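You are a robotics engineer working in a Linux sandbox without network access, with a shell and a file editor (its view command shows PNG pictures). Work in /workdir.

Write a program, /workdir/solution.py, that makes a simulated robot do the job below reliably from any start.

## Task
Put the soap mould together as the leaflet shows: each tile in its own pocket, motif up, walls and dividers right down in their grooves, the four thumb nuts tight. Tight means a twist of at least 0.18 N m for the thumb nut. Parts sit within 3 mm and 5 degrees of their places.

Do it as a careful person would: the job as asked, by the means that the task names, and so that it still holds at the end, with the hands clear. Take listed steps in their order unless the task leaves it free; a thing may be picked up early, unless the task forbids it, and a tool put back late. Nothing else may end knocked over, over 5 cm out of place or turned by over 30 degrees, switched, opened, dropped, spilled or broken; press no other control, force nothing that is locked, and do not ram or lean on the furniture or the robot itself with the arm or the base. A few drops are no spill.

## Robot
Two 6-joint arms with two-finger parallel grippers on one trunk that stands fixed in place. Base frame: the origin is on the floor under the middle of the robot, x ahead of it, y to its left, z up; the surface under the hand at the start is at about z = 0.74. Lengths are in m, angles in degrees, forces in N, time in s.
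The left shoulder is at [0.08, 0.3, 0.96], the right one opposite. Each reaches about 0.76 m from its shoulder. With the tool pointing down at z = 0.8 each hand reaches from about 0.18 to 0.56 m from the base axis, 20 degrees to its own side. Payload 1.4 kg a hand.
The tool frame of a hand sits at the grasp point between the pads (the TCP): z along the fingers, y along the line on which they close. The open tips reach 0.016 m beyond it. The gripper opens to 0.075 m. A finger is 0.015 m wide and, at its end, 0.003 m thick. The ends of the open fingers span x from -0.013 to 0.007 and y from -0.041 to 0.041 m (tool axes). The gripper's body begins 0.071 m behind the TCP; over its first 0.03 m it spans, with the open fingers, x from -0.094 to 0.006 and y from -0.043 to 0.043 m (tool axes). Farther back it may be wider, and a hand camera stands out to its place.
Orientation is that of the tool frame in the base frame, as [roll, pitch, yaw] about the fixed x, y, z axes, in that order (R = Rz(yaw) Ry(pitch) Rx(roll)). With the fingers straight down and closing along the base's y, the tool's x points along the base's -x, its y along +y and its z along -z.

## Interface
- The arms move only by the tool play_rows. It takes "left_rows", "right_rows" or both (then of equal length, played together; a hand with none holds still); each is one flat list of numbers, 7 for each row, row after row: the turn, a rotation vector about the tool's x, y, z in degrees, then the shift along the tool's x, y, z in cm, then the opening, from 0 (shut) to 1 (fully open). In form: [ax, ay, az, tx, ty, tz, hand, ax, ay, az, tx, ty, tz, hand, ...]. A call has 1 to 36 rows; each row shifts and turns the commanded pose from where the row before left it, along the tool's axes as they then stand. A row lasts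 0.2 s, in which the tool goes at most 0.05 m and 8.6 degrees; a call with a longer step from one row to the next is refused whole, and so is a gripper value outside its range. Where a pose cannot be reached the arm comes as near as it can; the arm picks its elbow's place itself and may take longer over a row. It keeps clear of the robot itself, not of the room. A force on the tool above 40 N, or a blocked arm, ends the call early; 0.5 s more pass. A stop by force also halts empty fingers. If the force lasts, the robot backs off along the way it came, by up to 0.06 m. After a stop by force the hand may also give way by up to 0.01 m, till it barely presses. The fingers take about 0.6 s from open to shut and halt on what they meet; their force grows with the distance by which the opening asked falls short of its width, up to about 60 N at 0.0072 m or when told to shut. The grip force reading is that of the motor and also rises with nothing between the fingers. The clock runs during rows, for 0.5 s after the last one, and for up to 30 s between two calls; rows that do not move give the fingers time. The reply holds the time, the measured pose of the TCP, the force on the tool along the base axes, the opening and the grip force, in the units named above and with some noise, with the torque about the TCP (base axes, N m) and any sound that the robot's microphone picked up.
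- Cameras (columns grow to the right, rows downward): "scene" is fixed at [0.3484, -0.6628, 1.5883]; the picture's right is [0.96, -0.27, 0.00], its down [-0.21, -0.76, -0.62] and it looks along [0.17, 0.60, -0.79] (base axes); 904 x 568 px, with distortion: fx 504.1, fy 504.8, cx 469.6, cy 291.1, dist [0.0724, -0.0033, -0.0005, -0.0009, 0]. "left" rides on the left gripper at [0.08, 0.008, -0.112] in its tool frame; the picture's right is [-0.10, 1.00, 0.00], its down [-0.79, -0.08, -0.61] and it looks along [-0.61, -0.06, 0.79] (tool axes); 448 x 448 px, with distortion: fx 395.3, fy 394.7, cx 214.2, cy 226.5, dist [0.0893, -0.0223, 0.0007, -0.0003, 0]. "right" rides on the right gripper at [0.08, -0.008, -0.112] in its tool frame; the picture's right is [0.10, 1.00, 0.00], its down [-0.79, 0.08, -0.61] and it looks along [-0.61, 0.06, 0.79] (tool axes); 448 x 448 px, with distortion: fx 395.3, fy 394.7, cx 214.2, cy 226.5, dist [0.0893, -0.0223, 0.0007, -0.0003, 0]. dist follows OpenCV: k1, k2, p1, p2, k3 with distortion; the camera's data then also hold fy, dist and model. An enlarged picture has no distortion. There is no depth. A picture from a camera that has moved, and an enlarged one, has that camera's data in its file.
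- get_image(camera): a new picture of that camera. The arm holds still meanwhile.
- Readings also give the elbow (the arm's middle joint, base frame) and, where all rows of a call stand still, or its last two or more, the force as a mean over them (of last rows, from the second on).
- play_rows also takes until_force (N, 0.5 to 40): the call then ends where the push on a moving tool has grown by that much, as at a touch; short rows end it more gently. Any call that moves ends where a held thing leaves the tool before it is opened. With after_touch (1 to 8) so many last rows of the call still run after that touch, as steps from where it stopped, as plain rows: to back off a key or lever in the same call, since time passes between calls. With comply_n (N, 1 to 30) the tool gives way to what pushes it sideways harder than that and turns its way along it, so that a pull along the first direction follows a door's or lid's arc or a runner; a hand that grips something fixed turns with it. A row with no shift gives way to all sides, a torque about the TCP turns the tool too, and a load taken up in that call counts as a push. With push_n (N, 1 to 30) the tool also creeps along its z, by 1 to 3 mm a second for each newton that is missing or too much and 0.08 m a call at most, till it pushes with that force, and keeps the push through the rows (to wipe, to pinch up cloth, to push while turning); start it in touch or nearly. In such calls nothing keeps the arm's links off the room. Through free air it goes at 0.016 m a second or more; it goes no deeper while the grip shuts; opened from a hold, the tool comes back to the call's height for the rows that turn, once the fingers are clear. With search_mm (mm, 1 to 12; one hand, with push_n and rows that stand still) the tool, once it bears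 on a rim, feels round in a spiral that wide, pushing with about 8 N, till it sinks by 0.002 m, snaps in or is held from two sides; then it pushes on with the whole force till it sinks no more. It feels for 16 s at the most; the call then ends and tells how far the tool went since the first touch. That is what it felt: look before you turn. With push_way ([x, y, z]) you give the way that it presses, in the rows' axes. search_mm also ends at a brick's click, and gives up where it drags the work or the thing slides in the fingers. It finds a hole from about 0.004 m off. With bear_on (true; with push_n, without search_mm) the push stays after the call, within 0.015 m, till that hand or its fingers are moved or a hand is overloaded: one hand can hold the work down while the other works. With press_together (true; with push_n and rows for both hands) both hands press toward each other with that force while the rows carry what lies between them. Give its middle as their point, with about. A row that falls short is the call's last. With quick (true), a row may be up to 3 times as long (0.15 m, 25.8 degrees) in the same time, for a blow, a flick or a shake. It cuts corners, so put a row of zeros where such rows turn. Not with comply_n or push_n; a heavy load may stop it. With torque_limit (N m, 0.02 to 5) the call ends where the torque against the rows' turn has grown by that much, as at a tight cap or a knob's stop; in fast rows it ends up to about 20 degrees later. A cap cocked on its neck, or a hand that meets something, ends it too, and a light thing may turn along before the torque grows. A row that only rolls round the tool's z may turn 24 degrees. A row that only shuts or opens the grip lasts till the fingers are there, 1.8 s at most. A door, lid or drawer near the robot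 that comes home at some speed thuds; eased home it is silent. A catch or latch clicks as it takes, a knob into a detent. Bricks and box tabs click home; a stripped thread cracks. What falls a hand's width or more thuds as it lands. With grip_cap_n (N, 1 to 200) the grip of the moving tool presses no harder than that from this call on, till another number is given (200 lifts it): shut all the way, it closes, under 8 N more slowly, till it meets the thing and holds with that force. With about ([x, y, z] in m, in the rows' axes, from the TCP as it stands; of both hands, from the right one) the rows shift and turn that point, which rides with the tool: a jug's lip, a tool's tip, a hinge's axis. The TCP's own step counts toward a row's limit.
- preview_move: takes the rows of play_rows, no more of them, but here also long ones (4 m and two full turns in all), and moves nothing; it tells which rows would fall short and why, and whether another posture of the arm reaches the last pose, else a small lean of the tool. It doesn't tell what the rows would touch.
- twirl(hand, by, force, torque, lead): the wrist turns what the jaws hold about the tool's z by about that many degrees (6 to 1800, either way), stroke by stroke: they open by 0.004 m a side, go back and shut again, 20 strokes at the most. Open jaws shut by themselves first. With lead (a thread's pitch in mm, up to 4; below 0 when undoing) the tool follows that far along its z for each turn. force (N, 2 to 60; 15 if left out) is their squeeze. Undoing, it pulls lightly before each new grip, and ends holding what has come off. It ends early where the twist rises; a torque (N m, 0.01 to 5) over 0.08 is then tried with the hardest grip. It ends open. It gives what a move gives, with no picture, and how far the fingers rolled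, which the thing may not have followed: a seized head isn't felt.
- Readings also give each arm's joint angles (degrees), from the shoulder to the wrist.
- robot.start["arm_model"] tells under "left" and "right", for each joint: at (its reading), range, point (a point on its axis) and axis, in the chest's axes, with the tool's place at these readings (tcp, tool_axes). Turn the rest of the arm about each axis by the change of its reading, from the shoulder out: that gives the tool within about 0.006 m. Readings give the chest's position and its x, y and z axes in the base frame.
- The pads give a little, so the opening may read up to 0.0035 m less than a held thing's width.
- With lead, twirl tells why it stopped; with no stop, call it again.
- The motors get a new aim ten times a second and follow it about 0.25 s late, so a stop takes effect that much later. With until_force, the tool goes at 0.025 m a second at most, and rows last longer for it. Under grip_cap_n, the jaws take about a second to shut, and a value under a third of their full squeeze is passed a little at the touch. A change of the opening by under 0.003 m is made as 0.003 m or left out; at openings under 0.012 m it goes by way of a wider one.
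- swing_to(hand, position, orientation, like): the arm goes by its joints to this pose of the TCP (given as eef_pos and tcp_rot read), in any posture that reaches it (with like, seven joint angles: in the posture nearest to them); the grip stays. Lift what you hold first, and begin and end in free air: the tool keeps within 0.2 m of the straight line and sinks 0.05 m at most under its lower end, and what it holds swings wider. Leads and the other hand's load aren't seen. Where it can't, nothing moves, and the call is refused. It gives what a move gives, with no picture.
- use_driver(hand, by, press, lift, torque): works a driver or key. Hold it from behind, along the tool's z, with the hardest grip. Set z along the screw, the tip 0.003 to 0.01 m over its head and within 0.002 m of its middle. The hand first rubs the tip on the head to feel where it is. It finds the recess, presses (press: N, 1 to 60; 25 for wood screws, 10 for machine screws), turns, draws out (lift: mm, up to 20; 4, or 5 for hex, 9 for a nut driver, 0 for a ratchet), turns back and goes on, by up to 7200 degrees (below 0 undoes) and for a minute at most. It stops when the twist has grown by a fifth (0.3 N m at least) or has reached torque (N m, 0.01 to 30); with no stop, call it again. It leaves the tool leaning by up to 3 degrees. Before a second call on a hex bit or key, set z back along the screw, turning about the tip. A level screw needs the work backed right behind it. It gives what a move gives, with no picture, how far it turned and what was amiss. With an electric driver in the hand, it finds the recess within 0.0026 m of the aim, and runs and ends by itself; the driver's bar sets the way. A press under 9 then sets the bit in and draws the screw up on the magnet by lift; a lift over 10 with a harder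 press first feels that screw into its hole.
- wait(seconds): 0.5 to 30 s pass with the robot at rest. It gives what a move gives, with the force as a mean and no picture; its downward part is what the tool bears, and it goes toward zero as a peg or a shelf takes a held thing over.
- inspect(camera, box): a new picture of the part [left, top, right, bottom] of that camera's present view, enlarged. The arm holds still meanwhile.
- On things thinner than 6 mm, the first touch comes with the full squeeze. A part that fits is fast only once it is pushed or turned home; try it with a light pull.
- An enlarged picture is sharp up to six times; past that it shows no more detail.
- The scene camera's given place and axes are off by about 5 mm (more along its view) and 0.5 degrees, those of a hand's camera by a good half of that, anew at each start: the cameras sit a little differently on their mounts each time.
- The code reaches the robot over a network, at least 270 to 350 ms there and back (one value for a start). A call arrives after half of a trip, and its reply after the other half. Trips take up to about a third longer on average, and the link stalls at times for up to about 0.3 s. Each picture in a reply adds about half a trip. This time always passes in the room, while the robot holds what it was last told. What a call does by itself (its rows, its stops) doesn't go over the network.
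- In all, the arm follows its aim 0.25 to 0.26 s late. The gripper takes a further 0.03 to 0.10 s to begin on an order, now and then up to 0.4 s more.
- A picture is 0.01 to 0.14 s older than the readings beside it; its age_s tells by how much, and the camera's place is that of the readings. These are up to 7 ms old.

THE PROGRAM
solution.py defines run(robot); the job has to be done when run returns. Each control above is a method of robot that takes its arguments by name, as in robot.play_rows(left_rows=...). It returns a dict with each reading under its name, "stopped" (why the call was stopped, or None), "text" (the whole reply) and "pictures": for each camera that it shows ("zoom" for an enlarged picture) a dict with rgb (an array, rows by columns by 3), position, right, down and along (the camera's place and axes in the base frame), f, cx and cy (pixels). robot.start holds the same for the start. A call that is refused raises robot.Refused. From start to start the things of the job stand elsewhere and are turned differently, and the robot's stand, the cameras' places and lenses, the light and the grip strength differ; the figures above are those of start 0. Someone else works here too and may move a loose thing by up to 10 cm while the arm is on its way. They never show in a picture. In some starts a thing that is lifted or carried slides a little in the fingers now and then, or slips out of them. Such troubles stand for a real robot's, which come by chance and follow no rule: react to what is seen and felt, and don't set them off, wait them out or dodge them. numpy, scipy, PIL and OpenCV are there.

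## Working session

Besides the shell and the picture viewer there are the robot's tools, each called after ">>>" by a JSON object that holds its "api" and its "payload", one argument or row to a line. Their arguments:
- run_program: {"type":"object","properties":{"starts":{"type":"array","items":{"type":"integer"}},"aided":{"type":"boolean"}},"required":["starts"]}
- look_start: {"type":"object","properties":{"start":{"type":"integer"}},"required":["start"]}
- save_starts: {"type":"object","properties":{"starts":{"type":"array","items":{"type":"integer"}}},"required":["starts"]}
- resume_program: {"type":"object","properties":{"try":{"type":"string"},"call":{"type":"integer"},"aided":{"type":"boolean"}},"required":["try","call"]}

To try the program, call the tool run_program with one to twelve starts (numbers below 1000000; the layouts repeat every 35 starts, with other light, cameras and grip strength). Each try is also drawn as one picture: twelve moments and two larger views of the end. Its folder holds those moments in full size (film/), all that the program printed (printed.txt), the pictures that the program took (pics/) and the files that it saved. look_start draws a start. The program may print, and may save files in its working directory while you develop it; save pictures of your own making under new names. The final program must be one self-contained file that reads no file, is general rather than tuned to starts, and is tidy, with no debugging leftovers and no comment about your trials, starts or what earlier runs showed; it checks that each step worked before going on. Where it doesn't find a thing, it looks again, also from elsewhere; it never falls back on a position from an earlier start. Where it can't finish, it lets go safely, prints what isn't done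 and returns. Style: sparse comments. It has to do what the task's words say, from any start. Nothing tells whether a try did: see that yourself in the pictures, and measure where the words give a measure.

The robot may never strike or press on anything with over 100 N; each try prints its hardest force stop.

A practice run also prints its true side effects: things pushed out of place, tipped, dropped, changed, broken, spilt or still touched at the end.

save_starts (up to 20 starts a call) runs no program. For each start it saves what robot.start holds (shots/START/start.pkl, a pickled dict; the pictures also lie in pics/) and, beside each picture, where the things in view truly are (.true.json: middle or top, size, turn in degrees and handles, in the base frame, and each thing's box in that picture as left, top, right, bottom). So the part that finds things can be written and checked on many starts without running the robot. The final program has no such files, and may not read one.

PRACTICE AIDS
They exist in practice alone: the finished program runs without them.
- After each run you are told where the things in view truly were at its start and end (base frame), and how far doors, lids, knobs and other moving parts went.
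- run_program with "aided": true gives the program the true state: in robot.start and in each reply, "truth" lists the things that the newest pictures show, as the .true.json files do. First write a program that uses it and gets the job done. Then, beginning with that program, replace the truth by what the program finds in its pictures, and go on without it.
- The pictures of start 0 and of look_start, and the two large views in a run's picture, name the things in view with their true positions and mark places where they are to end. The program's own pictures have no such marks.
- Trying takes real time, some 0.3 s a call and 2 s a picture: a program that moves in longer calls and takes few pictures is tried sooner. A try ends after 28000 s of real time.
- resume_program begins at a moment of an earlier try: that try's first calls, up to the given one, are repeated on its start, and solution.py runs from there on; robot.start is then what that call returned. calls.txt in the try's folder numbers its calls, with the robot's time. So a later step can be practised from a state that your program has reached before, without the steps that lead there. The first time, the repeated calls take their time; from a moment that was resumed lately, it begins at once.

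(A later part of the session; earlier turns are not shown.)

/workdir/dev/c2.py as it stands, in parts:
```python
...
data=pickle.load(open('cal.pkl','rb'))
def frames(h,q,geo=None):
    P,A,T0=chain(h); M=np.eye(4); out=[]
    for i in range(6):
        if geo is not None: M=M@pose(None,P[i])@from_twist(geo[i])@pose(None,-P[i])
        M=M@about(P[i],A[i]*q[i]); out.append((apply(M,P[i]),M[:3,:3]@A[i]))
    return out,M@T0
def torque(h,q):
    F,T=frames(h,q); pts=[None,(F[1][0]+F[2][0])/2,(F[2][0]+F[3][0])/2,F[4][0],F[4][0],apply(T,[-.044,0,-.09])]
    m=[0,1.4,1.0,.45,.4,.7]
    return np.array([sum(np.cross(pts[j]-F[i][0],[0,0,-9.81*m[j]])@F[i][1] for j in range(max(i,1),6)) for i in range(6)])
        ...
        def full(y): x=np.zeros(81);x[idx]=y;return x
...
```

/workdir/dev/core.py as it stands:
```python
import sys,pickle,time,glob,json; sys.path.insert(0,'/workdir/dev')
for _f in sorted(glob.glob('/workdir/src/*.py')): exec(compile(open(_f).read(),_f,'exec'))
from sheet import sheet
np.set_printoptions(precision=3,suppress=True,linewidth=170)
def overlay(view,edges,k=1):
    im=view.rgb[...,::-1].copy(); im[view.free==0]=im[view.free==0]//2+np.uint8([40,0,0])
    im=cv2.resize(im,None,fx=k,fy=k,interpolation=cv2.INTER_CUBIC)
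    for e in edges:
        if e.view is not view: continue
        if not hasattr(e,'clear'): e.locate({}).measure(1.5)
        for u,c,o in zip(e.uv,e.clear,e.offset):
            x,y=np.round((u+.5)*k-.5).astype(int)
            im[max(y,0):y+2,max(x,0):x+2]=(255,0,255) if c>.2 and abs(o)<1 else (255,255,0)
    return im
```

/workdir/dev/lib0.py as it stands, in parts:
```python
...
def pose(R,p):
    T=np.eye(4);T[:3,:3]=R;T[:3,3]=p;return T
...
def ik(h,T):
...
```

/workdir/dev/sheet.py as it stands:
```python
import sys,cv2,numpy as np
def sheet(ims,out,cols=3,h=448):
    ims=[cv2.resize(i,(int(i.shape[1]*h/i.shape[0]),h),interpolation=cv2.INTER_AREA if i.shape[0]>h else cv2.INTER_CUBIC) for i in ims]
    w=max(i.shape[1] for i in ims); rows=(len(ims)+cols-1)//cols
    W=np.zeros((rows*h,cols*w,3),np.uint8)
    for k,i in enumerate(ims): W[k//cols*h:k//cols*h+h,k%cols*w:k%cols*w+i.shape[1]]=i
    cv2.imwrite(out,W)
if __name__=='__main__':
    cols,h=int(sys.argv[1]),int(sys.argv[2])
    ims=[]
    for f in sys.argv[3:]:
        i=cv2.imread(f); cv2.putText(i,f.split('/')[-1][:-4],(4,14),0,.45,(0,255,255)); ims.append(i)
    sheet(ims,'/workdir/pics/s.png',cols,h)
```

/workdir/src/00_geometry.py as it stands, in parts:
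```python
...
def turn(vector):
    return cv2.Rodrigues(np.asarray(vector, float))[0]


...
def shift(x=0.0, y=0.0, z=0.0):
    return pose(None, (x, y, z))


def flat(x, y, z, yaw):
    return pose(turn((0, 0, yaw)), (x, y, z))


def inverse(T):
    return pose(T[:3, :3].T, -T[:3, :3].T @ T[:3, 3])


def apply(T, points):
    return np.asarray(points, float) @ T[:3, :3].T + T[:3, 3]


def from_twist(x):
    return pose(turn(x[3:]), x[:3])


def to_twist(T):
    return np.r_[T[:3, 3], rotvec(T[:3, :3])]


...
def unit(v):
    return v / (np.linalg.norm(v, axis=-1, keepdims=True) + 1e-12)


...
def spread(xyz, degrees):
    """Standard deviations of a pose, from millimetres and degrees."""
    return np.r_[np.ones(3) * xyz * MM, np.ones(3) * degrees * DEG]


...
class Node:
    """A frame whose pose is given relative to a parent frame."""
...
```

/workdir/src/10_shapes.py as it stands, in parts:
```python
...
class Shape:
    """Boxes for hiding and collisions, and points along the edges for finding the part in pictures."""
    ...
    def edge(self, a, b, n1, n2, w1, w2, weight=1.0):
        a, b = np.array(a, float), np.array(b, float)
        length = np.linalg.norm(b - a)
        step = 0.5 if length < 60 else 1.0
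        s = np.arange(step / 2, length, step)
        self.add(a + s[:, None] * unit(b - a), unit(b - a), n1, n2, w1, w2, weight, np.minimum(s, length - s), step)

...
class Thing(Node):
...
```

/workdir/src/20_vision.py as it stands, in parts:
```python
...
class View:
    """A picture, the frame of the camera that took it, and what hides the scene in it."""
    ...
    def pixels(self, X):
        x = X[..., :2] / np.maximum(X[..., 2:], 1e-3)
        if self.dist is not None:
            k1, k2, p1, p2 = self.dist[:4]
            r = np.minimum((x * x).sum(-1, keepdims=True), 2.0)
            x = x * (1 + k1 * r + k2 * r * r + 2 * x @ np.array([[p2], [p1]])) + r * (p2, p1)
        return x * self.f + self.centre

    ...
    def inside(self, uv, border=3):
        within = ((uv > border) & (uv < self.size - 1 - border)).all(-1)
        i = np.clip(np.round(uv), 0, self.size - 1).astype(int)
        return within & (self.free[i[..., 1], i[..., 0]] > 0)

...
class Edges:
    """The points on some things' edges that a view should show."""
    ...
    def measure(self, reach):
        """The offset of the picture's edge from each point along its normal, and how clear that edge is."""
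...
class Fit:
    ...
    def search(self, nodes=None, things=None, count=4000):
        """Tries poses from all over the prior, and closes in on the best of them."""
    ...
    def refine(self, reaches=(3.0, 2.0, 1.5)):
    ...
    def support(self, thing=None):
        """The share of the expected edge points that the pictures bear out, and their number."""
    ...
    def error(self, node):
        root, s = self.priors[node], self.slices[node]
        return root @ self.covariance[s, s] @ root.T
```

```bash
cd /workdir/dev && cat > c5.py <<'EOF'
exec(open('c2.py').read().split('for (run,h),D')[0])
sd=spread(.5,.12)
for (run,h),D in data.items():
    for k,d in enumerate(D):
        d['q']=ik(h,d['T']); d['tau']=torque(h,d['q']); d['dir']=np.sign(d['q']-D[k-1]['q'])*(k>0)
    D=[d for d in D if d['s'][0]>.7]
    print('==',run,h,'mount scatter',np.std([to_twist(inverse(D[0]['mount'])@d['mount']) for d in D],0)*[1e3,1e3,1e3,57,57,57])
    for use in ('w','wi','wk','wkc','wg'):
        def errs(x,ret=False):
            o,m,b,w=x[:6]*3*DEG,x[6:12]*spread(3,.3),x[12:15]*[.002,.002,.01],x[15:18]*.01;out=[]
            for d in D:
                q=d['q']
                if 'i' in use:
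                    q1=ik(h,shift(*x[18:21]*.01)@d['T']); q=q if q1 is None else q1
                if 'c' in use: q=q+x[19:25]*.005*d['tau']
                T=frames(h,q+o,x[18:54].reshape(6,6)*spread(3,1) if 'g' in use else None)[1]
                if 'k' in use: T[:3,3]+=(d['T'][:3,3]-T[:3,3])*x[18]*.5
                T=shift(*w)@T
                C=d['B']@flat(b[0],b[1],0,b[2])@inverse(d['B'])@d['cam']
                e=to_twist(inverse(T)@C@inverse(d['mount']@from_twist(m)))
                out.append(np.r_[T[:3,:3]@e[:3],T[:3,:3]@e[3:]])
            return np.array(out)
        o=least_squares(lambda y:np.r_[(errs(y)/sd).ravel(),y],np.zeros(54 if 'g' in use else 25),max_nfev=8);x=o.x
        print(use,'rms',(errs(x).std(0)*[1e3,1e3,1e3,57,57,57]).round(2),'off',(x[:6]*3).round(1),'mount',(x[6:9]*3).round(1),'w',(x[15:18]*10).round(1),x[18:25].round(2))
EOF
python3 c5.py
```

```text
== 007_start0 left mount scatter [0.5601 0.2709 0.3204 0.0715 0.0803 0.0499]
w rms [0.77 0.69 0.89 0.11 0.11 0.15] off [-0.5 -0.2  1.1  2.6  0.7  0.1] mount [-2.4  1.5  2.4] w [12.5 -4.8 -6.7] [0. 0. 0. 0. 0. 0. 0.]
wi rms [0.76 0.69 0.85 0.11 0.11 0.15] off [-0.3 -0.2  1.   2.6  0.8  0. ] mount [-2.4  1.2  2.8] w [ 0.8 -5.2 -8.3] [1.3  0.2  0.18 0.   0.   0.   0.  ]
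wk rms [0.74 0.69 0.88 0.11 0.11 0.15] off [-0.6 -0.4  1.4  2.4  0.8  0. ] mount [-2.5  1.   3.2] w [11.2 -4.  -5.7] [0.24 0.   0.   0.   0.   0.   0.  ]
wkc rms [0.73 0.68 0.86 0.11 0.11 0.15] off [-0.5  0.3  1.   2.4  0.8  0.1] mount [-2.5  0.6  3.7] w [11.  -3.4 -4.3] [ 0.14 -0.   -0.13  0.01  0.29  0.8   0.  ]
wg rms [0.66 0.64 0.4  0.11 0.1  0.1 ] off [-0.1  0.2  0.7  2.   0.1  0.3] mount [-2.4  1.9  2.1] w [11.3 -2.  -4.3] [ 0.34 -0.06 -0.13  0.47 -0.36  0.01 -0.34]
== 007_start0 right mount scatter [0.3961 0.5436 0.3799 0.1098 0.0845 0.0542]
w rms [0.47 0.7  1.13 0.09 0.14 0.1 ] off [ 0.3  0.2 -0.   1.9  2.6 -2. ] mount [-3.5  3.5 -4.3] w [ 5.6  6.3 -8.6] [0. 0. 0. 0. 0. 0. 0.]
wi rms [0.45 0.69 1.13 0.09 0.14 0.1 ] off [ 0.3  0.2 -0.   1.9  2.6 -2. ] mount [-3.5  3.4 -4.3] w [-3.5  2.4 -4.4] [ 0.99  0.36 -0.44  0.    0.    0.    0.  ]
wk rms [0.43 0.7  1.07 0.09 0.14 0.1 ] off [ 0.2  0.1  0.   1.9  2.6 -2.1] mount [-3.8  2.8 -3.4] w [ 4.7  5.3 -8.2] [0.39 0.   0.   0.   0.   0.   0.  ]
wkc rms [0.47 0.66 0.96 0.08 0.14 0.1 ] off [ 0.1  0.   3.4  1.8  2.6 -2.1] mount [-3.7  2.9 -3.6] w [ 5.   6.  -8.4] [ 0.34  0.   -0.02 -2.12  0.99  0.67  0.  ]
wg rms [0.33 0.5  0.53 0.09 0.13 0.08] off [ 0.2  0.2  0.   1.4  1.5 -1.5] mount [-3.5  1.7 -1.6] w [ 5.3  4.2 -5.9] [ 0.16  0.12 -0.18 -0.57 -0.36  0.02 -0.41]
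== 007_start11 left mount scatter [0.4764 0.5594 0.3953 0.0853 0.0727 0.0537]
w rms [2.51 1.5  0.96 0.13 0.22 0.22] off [-0.4  1.3 -1.7  6.4  0.3 -0.4] mount [-0.5 -0.3  7.2] w [14.1  0.7 -5.6] [0. 0. 0. 0. 0. 0. 0.]
wi rms [2.07 1.45 1.06 0.13 0.22 0.23] off [-0.3  1.  -0.8  5.8  0.3 -0.4] mount [-1.4 -0.5  6.9] w [ 5.4  4.3 -1.6] [ 1.16 -0.34 -0.21  0.    0.    0.    0.  ]
wk rms [2.33 1.25 1.27 0.12 0.21 0.22] off [-1.   1.4 -1.7  6.2  0.2 -0.3] mount [-0.3  1.9  3.9] w [13.4 -9.6 -7.1] [-0.65  0.    0.    0.    0.    0.    0.  ]
wkc rms [2.   1.14 1.27 0.12 0.28 0.23] off [-0.9  3.  -3.1  6.   0.2  0. ] mount [-0.4  1.6  4.6] w [12.3 -7.1 -3.2] [-0.81  0.   -0.27  0.41  2.05 -1.37  0.  ]
wg rms [1.66 0.81 0.71 0.1  0.19 0.12] off [ 0.2  2.6 -2.2  5.6 -0.2  0.5] mount [-0.5  3.1  1.4] w [ 23.   -7.4 -13.8] [ 0.69 -0.22 -0.41  0.45 -0.63 -0.02  0.05]
== 007_start11 right mount scatter [0.633  0.5687 0.3756 0.0459 0.0614 0.0533]
w rms [0.51 0.6  0.96 0.11 0.16 0.12] off [ 0.  -0.   0.2 -2.4  0.8 -0.9] mount [ 1.2 -0.3  0.4] w [-9.9  2.4 -4.1] [0. 0. 0. 0. 0. 0. 0.]
wi rms [0.5  0.6  0.95 0.11 0.16 0.12] off [-0.2  0.   0.2 -2.5  0.9 -0.9] mount [ 1.2 -0.4  0.5] w [-0.7 -1.5 -0.9] [-1.05  0.56 -0.26  0.    0.    0.    0.  ]
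wk rms [0.52 0.63 0.91 0.11 0.16 0.12] off [ 0.6 -0.1  0.2 -2.4  0.8 -0.9] mount [ 1.4 -0.7  1.1] w [-8.4 -2.5 -3.9] [-0.34  0.    0.    0.    0.    0.    0.  ]
wkc rms [0.52 0.59 0.89 0.09 0.16 0.12] off [ 0.5 -0.2  1.8 -2.4  0.8 -0.9] mount [ 1.3 -0.8  1.1] w [-8.1 -1.6 -3.8] [-0.21 -0.   -0.   -0.98  0.46  1.68  0.  ]
wg rms [0.48 0.52 0.48 0.09 0.16 0.1 ] off [ 0.1 -0.2  0.1 -2.2  0.5 -0.7] mount [ 1.2  0.4 -0.6] w [-7.1  2.2 -1.5] [-0.21  0.06 -0.05 -0.42  0.08  0.01 -1.05]
```

```bash
cd /workdir/dev && ls ../runs/007_start0/pics | head -5; head -5 ../runs/007_start0/calls.txt; df -h /workdir | tail -1; du -sh ../runs/007_start0; cat > f1.py <<'EOF'
from core import *
from lib0 import Rot
def toolT(st,h): return pose(Rot.from_euler('xyz',st[h+'_tcp_rot'],degrees=True).as_matrix(),st[h+'_eef_pos'])
def camT(p): return pose(np.array([p['right'],p['down'],p['along']]).T,p['position'])
Ms={'left':[],'right':[]}
for s in range(35):
    S=pickle.load(open(f'../shots/{s}/start.pkl','rb'))
    for h in Ms: Ms[h].append(inverse(toolT(S,h))@camT(S['pictures'][h]))
for h in Ms: print(h,np.mean(Ms[h],0).round(5).tolist(),np.std(Ms[h],0)[:3,3])
# silhouettes over the bright base
ims=[]
for s in (0,11):
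    L=pickle.load(open(f'../runs/007_start{s}/log.pkl','rb'))
    for l in L:
        if l['tag']=='fingers' and l['st'][l['cam']+'_opening']>.07:
            h=l['cam']; M=np.mean(Ms[h],0); v=View(l['pic'],Node(M)); g=l['pic']['rgb'].astype(float).max(2)
            m=(g<95).astype(np.uint8); n,lab=cv2.connectedComponents(m)
            out=[]
            for side,seed in ((-1,(300,80)),(1,(300,380))):
                k=lab==lab[seed]; k[330:]=0; k[:,(slice(230,None) if side<0 else slice(0,230))]=0
                top=np.flatnonzero(k.any(1))[0]; rows=np.arange(top+1,top+130,8)
                ed=np.array([[np.flatnonzero(k[r])[0]-.5,np.flatnonzero(k[r])[-1]+.5] for r in rows])
                out.append((top-.5,rows,ed))
            ray=lambda u,w: M[:3,:3]@np.r_[(np.array([u,w])-v.centre)/v.f,1]
            a,b=[ray(e[0].mean(),t) for t,r,e in out]
            # depth from the tips' spacing
            t=np.linalg.lstsq(np.c_[-a,b],[0,.0768,0],rcond=None)[0]; mid=(a*t[0]+b*t[1])/2
            eye=np.array([.006,0,.016])-mid; print(s,h,'mount shift',(eye-M[:3,3])*1e3)
            for side,(top,rows,ed) in zip((-1,1),out):
                inner=[eye+ray(e[int(side<0)],r)*(side*.0375-eye[1])/ray(e[int(side<0)],r)[1] for r,e in zip(rows,ed)]
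                outer=[eye+ray(e[int(side>0)],r)*(.006-eye[0])/ray(e[int(side>0)],r)[0] for r,e in zip(rows,ed)]
                print('  in ',(np.array(inner)[:12:2,[0,2]]*1e3).round(1).tolist()); print('  out',(abs(np.array(outer)[:12:2,1:]*[1e3,0])+np.array(outer)[:12:2,1:]*[0,1e3]-[37.5,0]).round(1).tolist())
EOF
python3 f1.py
```

```text
000_left.json
000_left.png
000_right.json
000_right.png
000_scene.json
1 1.9 s play_rows
2 5.4 s play_rows
3 9.4 s play_rows
4 9.7 s get_image
5 14.1 s play_rows
/dev/vda        252G  1.8G   80G   3% /
63M	../runs/007_start0
left [[-0.09737, -0.78705, -0.60916, 0.08005], [0.99525, -0.07699, -0.0596, 0.00783], [1e-05, -0.61208, 0.79081, -0.11175], [0.0, 0.0, 0.0, 1.0]] [0.0005 0.0005 0.0002]
right [[0.09758, -0.78696, -0.60925, 0.08003], [0.99523, 0.07723, 0.05964, -0.0078], [0.00011, -0.61217, 0.79073, -0.11248], [0.0, 0.0, 0.0, 1.0]] [0.0004 0.0006 0.0002]
0 left mount shift [-21.3088   3.8026  30.8558]
  in  [[8.6, 16.7], [2.5, 18.3], [-32.7, 62.7], [-38.8, 59.5], [-44.0, 55.0], [-55.4, 57.7]]
  out [[3.5, 22.0], [-1.6, 12.5], [-8.7, 3.7], [8.8, -0.8], [5.9, -7.5], [-4.2, -14.3]]
  in  [[2.9, 14.4], [-4.3, 18.1], [-8.9, 16.7], [-12.7, 14.1], [-15.0, 9.5], [-29.1, 19.0]]
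  out [[-0.2, 8.9], [1.2, 1.0], [2.4, -5.9], [4.1, -12.2], [6.5, -18.0], [8.7, -23.1]]
0 right mount shift [-3.6517 -1.8403  3.5956]
  in  [[7.8, 13.0], [-7.5, 28.3], [-14.0, 26.8], [-18.0, 21.5], [-23.4, 18.1], [-118.1, 122.5]]
  out [[1.1, 16.1], [2.1, 5.1], [3.0, -4.6], [5.1, -13.4], [8.1, -21.4], [11.2, -28.6]]
  in  [[4.5, 16.2], [-2.5, 16.3], [-8.4, 14.3], [-12.3, 9.5], [-16.0, 4.7], [-19.7, 0.1]]
  out [[1.6, 14.0], [4.1, 4.2], [30.8, -1.3], [29.3, -10.0], [27.6, -17.9], [25.4, -25.1]]
11 left mount shift [-4.8874 -1.6477  5.1992]
  in  [[4.4, 17.5], [-1.9, 16.7], [-7.8, 15.0], [-11.5, 10.1], [-15.2, 5.4], [-29.4, 12.4]]
  out [[2.3, 15.3], [4.2, 5.4], [5.8, -3.5], [7.6, -11.4], [10.5, -18.5], [13.4, -24.9]]
  in  [[5.7, 15.6], [-2.8, 19.4], [-8.5, 17.6], [-13.4, 14.4], [-19.3, 12.5], [-92.2, 90.7]]
  out [[1.5, 14.8], [3.4, 4.0], [5.1, -5.5], [7.4, -14.0], [10.6, -21.8], [13.3, -28.7]]
11 right mount shift [-0.7543  1.5186  5.4129]
  in  [[5.2, 16.3], [-2.9, 18.8], [-8.8, 17.1], [-13.8, 13.8], [-17.7, 9.1], [-21.5, 4.5]]
  out [[1.6, 14.7], [3.7, 4.1], [5.5, -5.3], [7.7, -13.8], [10.9, -21.5], [13.8, -28.4]]
  in  [[4.4, 17.6], [-2.2, 16.9], [-6.7, 13.0], [-11.3, 9.1], [-15.8, 5.3], [-19.4, 0.5]]
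  out [[2.4, 15.4], [4.1, 5.6], [5.9, -3.2], [7.9, -11.1], [18.2, -17.3], [17.1, -24.2]]
```

```bash
cd /workdir/dev && cat > f2.py <<'EOF'
from core import *
from scipy.optimize import least_squares
def nominal(s):
    along=unit(np.array([-.6092,-.0596*s,.7908])); right=unit(np.cross(UP,along)*-1); right*=np.sign(right[1])
    return pose(np.c_[right,np.cross(along,right),along],(.08,.0078*s,-.112))
print(nominal(1))
P=[]
for s in (0,11):
    L=pickle.load(open(f'../runs/007_start{s}/log.pkl','rb'))
    for l in L:
        if l['tag'] in('fingers','tips'):
            h=l['cam']; P.append(((s>0)*2+(h=='right'),1 if h=='left' else -1,l['st'][h+'_opening'],View(l['pic'],Node(np.eye(4)))))
ZF=np.array([16,12,4,-4,-12,-20,-28.]); XB=np.array([6,0,-5,-9,-14,-22,-32,-45.])
def curves(x):
    f=np.c_[x[:7],x[7:14],ZF]; b=np.c_[XB,x[22:30],x[14:22]]
    return f,b
x0=np.r_[np.full(7,6.),[1.8,3,5.2,7.3,10.5,14,18],[16,16,16,12,7,0,-9,-20],np.zeros(8)]
sd=np.r_[.01,np.full(6,1.5),np.full(7,2.),.01,np.full(7,3.),np.full(8,.7)]
m0=np.array([[-2,-2,2],[-3.6,-1.8,3.6],[-4.9,-1.6,5.2],[-.7,1.5,5.4]])
def pts(x,k,s,o,v):
    f,b=curves(x[:30]); M=nominal(s); M=shift(*x[30+3*k:33+3*k]*MM)@M@pose(turn(x[42+3*k:45+3*k]*DEG)); out=[];tan=[]
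    for side in(1,-1):
        for c in ([f,np.array([f[0],b[0]])]+([b] if o>.02 else [])):
            for a,d in zip(c,np.diff(c,axis=0)):
                t=np.array([.2,.5,.8])[:,None]; q=(a+t*d+[0,o*500,0])*[1,side,1]*MM
                u=v.pixels(apply(inverse(M),q)); u2=v.pixels(apply(inverse(M),q+d*[1,side,1]*1e-5)); out.append(u);tan.append(unit(u2-u))
    t=np.vstack(tan); return np.vstack(out),np.c_[-t[:,1],t[:,0]]
x=np.r_[x0,m0.ravel(),np.zeros(12)]; prior=np.r_[x0,np.zeros(24)]; sds=np.r_[sd,np.full(12,4.),np.full(12,.25)]
for reach in (12,8,5,3,2,1.5):
    obs=[]
    for k,s,o,v in P:
        e=Edges.__new__(Edges); e.view=v; e.uv,e.normal=pts(x,k,s,o,v); e.measure(reach); obs.append((e.uv+e.normal*e.offset[:,None],e.normal,e.clear*v.inside(e.uv),e))
    def res(x): return np.r_[np.concatenate([((pts(x,*p)[0]-u)*n).sum(1)*c/(.15*reach+.1) for p,(u,n,c,e) in zip(P,obs)]),(x-prior)/sds]
    r=least_squares(res,x,loss='soft_l1',max_nfev=4); x=r.x; print(reach,np.median(abs(r.fun))*(.15*reach+.1))
f,b=curves(x); print(f,b,x[30:42].reshape(4,3),x[42:].reshape(4,3),sep='\n')
ims=[overlay(P[i][3],[obs[i][3]]) for i in (0,1,4,7,8,12,16,29)]
sheet(ims,'../pics/s.png',4,448)
EOF
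python3 f2.py
```

```text
[[-0.097 -0.787 -0.609  0.08 ]
 [ 0.995 -0.077 -0.06   0.008]
 [-0.    -0.612  0.791 -0.112]
 [ 0.     0.     0.     1.   ]]
12 1.2652040022716775
8 1.2417141598861152
5 1.02540280461832
3 0.6455436081254063
2 0.4067286353932158
1.5 0.24789224509523533
[[  5.993   1.854  16.   ]
 [  6.534   2.481  12.   ]
 [  5.97    4.477   4.   ]
 [  4.816   5.929  -4.   ]
 [  4.019   9.427 -12.   ]
 [  3.749  12.099 -20.   ]
 [  4.461  16.724 -28.   ]]
[[  6.     -0.178  16.001]
 [  0.      0.2    16.919]
 [ -5.     -0.061  16.776]
 [ -9.     -0.116  12.535]
 [-14.      0.113   7.295]
 [-22.      0.389  -0.142]
 [-32.      1.188  -9.572]
 [-45.      2.206 -20.414]]
[[-3.913 -2.439  4.117]
 [-1.561 -2.69   1.948]
 [-3.658 -2.001  4.302]
 [ 0.497  1.403  4.464]]
[[ 0.634 -0.156 -0.021]
 [-0.331 -0.075  0.92 ]
 [-0.4    0.478 -0.354]
 [-0.438 -0.184  0.388]]
```

View /workdir/pics/s.png

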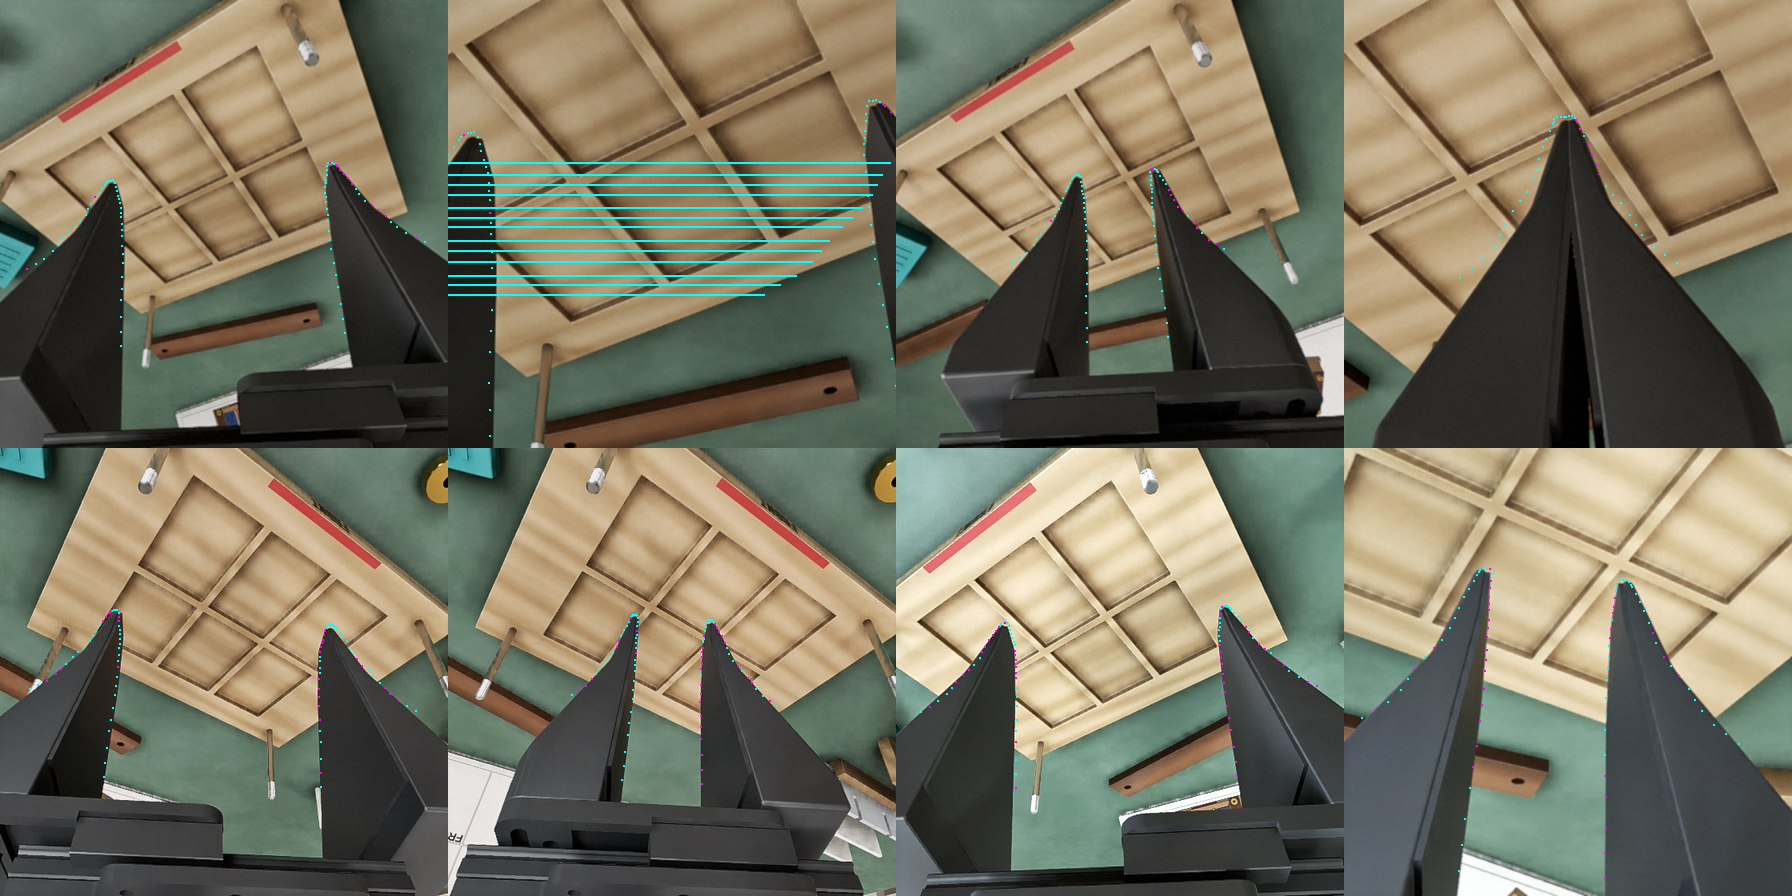

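```bash
cd /workdir/dev && python3 - <<'EOF'
s=open('f2.py').read()
s=s.replace("out.append(u);tan.append(unit(u2-u))","out.append(u);tan.append(unit(u2-u)*side*(-1 if c is f else 1))")
s=s.replace("e.measure(reach); obs","meas(e,reach); obs")
s=s.replace("x=np.r_[x0,m0","""def meas(e,reach):
    g=cv2.GaussianBlur(np.log(e.view.rgb.max(2)+np.float32(10)),(0,0),.7); s=np.arange(-reach-1,reach+1.1,.25)
    G=(e.uv[:,None]+e.normal[:,None]*s[:,None]).astype(np.float32); I=np.exp(cv2.remap(g,G[...,0],G[...,1],cv2.INTER_CUBIC)); d=(I[:,4:]-I[:,:-4])*(I[:,:-4]<130)**0/(I[:,:-4].clip(60)+60)
    i=d.argmax(1); e.offset=s[2:-2][i]; e.clear=np.clip(d.max(1)*5,0,1)*(i>0)*(i<d.shape[1]-1)*e.view.inside(e.uv)
x=np.r_[x0,m0""")
s=s.replace("unit(u2-u)*side*(-1 if c is f else 1)","unit(u2-u)*side*(-1 if c is f else 1)*SG").replace("P=[]\n","P=[];SG=1\n",1)
s=s.replace("(12,8,5,3,2,1.5)","(14,12,8,5,3,2,1.5)").replace("max_nfev=4","max_nfev=8").replace("np.full(6,1.5)","np.full(6,4.)")
s=s.replace("for i in (0,1,4,7,8,12,16,29)]","for i in (0,4,7,29)]")
open('f2.py','w').write(s)
s=open('core.py').read().replace("im[max(y,0):y+2,max(x,0):x+2]","im[max(y,0):max(y+2,0),max(x,0):max(x+2,0)]"); open('core.py','w').write(s)
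EOF
python3 f2.py
```

```text
[[-0.097 -0.787 -0.609  0.08 ]
 [ 0.995 -0.077 -0.06   0.008]
 [-0.    -0.612  0.791 -0.112]
 [ 0.     0.     0.     1.   ]]
14 0.6752512610563892
12 0.667568406546707
8 0.645395266201109
5 0.48200042088075123
3 0.3912758590483095
2 0.2910173512483444
1.5 0.2478348684598651
[[  6.123   2.454  16.   ]
 [  7.685   2.028  12.   ]
 [  8.021   3.252   4.   ]
 [  8.374   4.553  -4.   ]
 [  8.116   5.976 -12.   ]
 [  9.02    8.22  -20.   ]
 [  8.769  11.92  -28.   ]]
[[  6.     -0.097  15.995]
 [  0.      0.338  18.213]
 [ -5.      0.068  17.017]
 [ -9.      0.23   14.347]
 [-14.      0.047   7.463]
 [-22.      0.331  -0.769]
 [-32.      1.049 -12.412]
 [-45.      1.827 -27.509]]
[[-1.663 -3.946  4.313]
 [-0.326 -1.035 -1.479]
 [-3.04  -1.892  3.781]
 [-0.02   2.479  3.297]]
[[-0.005  0.468 -0.197]
 [ 0.256 -0.889  0.423]
 [-0.214  0.328 -0.313]
 [ 0.148 -0.528  0.183]]
```

View /workdir/pics/s.png

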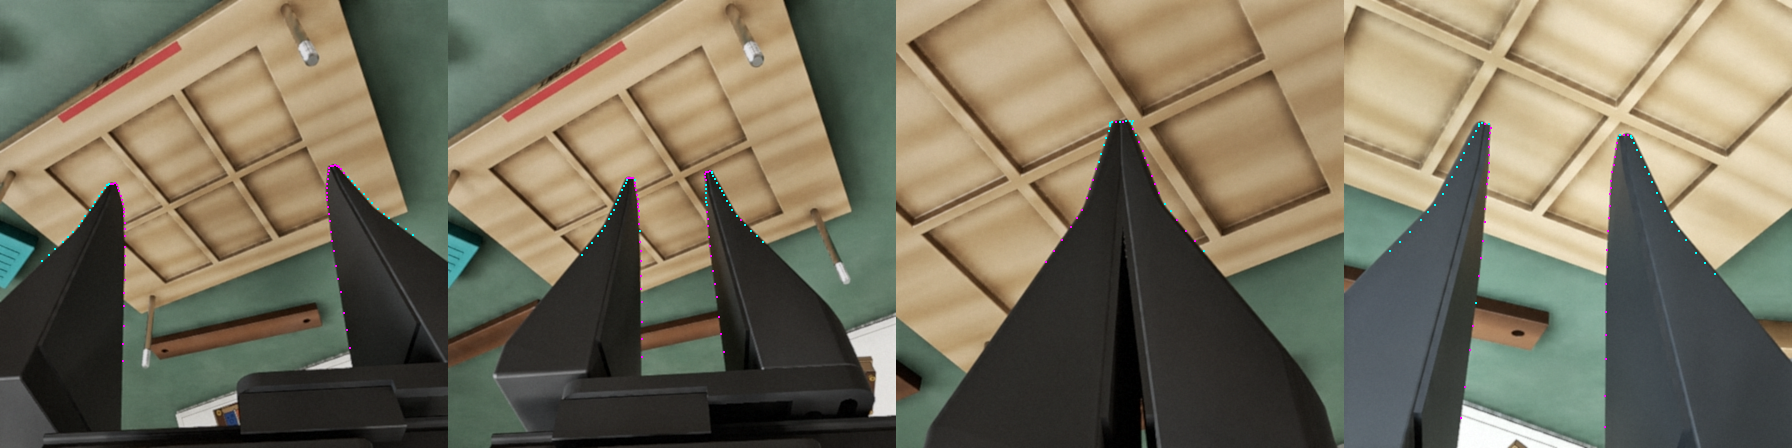

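```bash
cd /workdir/dev && python3 - <<'EOF'
s=open('f2.py').read()
s=s.replace("if l['tag'] in('fingers','tips'):","if l['tag'] in('fingers','tips') and l['st'][l['cam']+'_opening']>.07:")
s=s.replace("np.full(6,4.)","np.full(6,.01)").replace("np.full(8,.7)","np.full(8,.01)").replace("np.full(12,.25)","np.full(12,.15)").replace("max_nfev=8","max_nfev=30")
s=s.replace("for i in (0,4,7,29)]","for i in (0,2,4,6)]")
s+='''
def finger_shape(f,b):
    sh=Shape((0,0,0),[(0,0,0,0,0,0)]); n=np.array([.6,0,-.8])
    for side in (1,-1):
        line=(np.vstack([f[::-1],b])+(0,37.5,0))*(1,side,1)
        for a,c in zip(line,line[1:]): sh.edge(a,c,n,n,99,99)
    sh.points[:,15]=1
    return sh
SHAPES['fingers']=finger_shape(f,b)
R=[]
for st in range(35):
    S=pickle.load(open(f'../shots/{st}/start.pkl','rb'))
    for h,sg in (('left',1),('right',-1)):
        tool=Node(shift(0,0,1.)); cam=Node(nominal(sg),tool); th=Thing('fingers',np.eye(4)); th.parent=tool
        v=View(S['pictures'][h],cam); F=Fit([v],[th],{cam:spread(3.5,.25)},spacing=3).search(count=6000).search(count=300).refine()
        R.append(np.r_[F.support()[0],(cam.T[:3,3]-nominal(sg)[:3,3])*1e3,to_twist(inverse(nominal(sg))@cam.T)[3:]/DEG,np.sqrt(np.diag(F.error(cam)))[:3]*1e3])
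        if st<2: ims.append(overlay(v,F.edges))
R=np.array(R); print(np.sort(R[:,0]).round(2)); g=R[R[:,0]>.7]; print(len(g),g.mean(0),g.std(0),R[::2][R[::2,0]>.7].mean(0),R[1::2][R[1::2,0]>.7].mean(0),sep='\\n')
sheet(ims,'../pics/s.png',4,448)
'''
open('f2.py','w').write(s)
EOF
python3 f2.py
```

```text
[[-0.097 -0.787 -0.609  0.08 ]
 [ 0.995 -0.077 -0.06   0.008]
 [-0.    -0.612  0.791 -0.112]
 [ 0.     0.     0.     1.   ]]
14 0.3316752082353202
12 0.30135893657549945
8 0.20504612267407016
5 0.16239385522752667
3 0.14494398236518358
2 0.14168604321599704
1.5 0.16214546390758464
[[  6.005   2.681  16.   ]
 [  6.001   3.393  12.   ]
 [  6.      4.823   4.   ]
 [  6.      6.192  -4.   ]
 [  6.001   7.798 -12.   ]
 [  6.001  11.375 -20.   ]
 [  6.     14.606 -28.   ]]
[[  6.     -0.006  15.997]
 [  0.      0.001  16.288]
 [ -5.     -0.001  16.144]
 [ -9.     -0.     11.764]
 [-14.     -0.002   6.54 ]
 [-22.      0.003  -3.972]
 [-32.      0.007 -20.163]
 [-45.      0.001 -38.848]]
[[-1.53  -2.726  3.514]
 [-0.427 -3.007 -2.084]
 [-3.527 -0.698  2.935]
 [-0.043  1.258  2.718]]
[[ 0.058 -0.    -0.09 ]
 [ 0.284 -0.141  0.274]
 [ 0.03  -0.156 -0.259]
 [ 0.2   -0.06   0.138]]
[0.72 0.73 0.74 0.74 0.75 0.76 0.76 0.76 0.76 0.77 0.77 0.78 0.78 0.78 0.78 0.79 0.79 0.79 0.79 0.79 0.8  0.8  0.8  0.8  0.8  0.8  0.8  0.8  0.8  0.8  0.81 0.81 0.81
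 0.81 0.81 0.81 0.81 0.81 0.82 0.82 0.82 0.82 0.82 0.82 0.82 0.83 0.83 0.83 0.83 0.83 0.83 0.84 0.84 0.84 0.84 0.84 0.85 0.85 0.85 0.85 0.85 0.86 0.86 0.86 0.86 0.86
 0.86 0.86 0.87 0.88]
70
[ 0.811 -0.374 -0.01   1.647  0.098  0.028 -0.012  0.519  0.296  0.117]
[0.036 2.032 1.867 2.345 0.159 0.115 0.185 0.023 0.032 0.01 ]
[ 0.82  -0.417 -0.061  1.701  0.135 -0.024  0.064  0.517  0.282  0.12 ]
[ 0.801 -0.331  0.041  1.592  0.061  0.08  -0.088  0.52   0.31   0.115]
```

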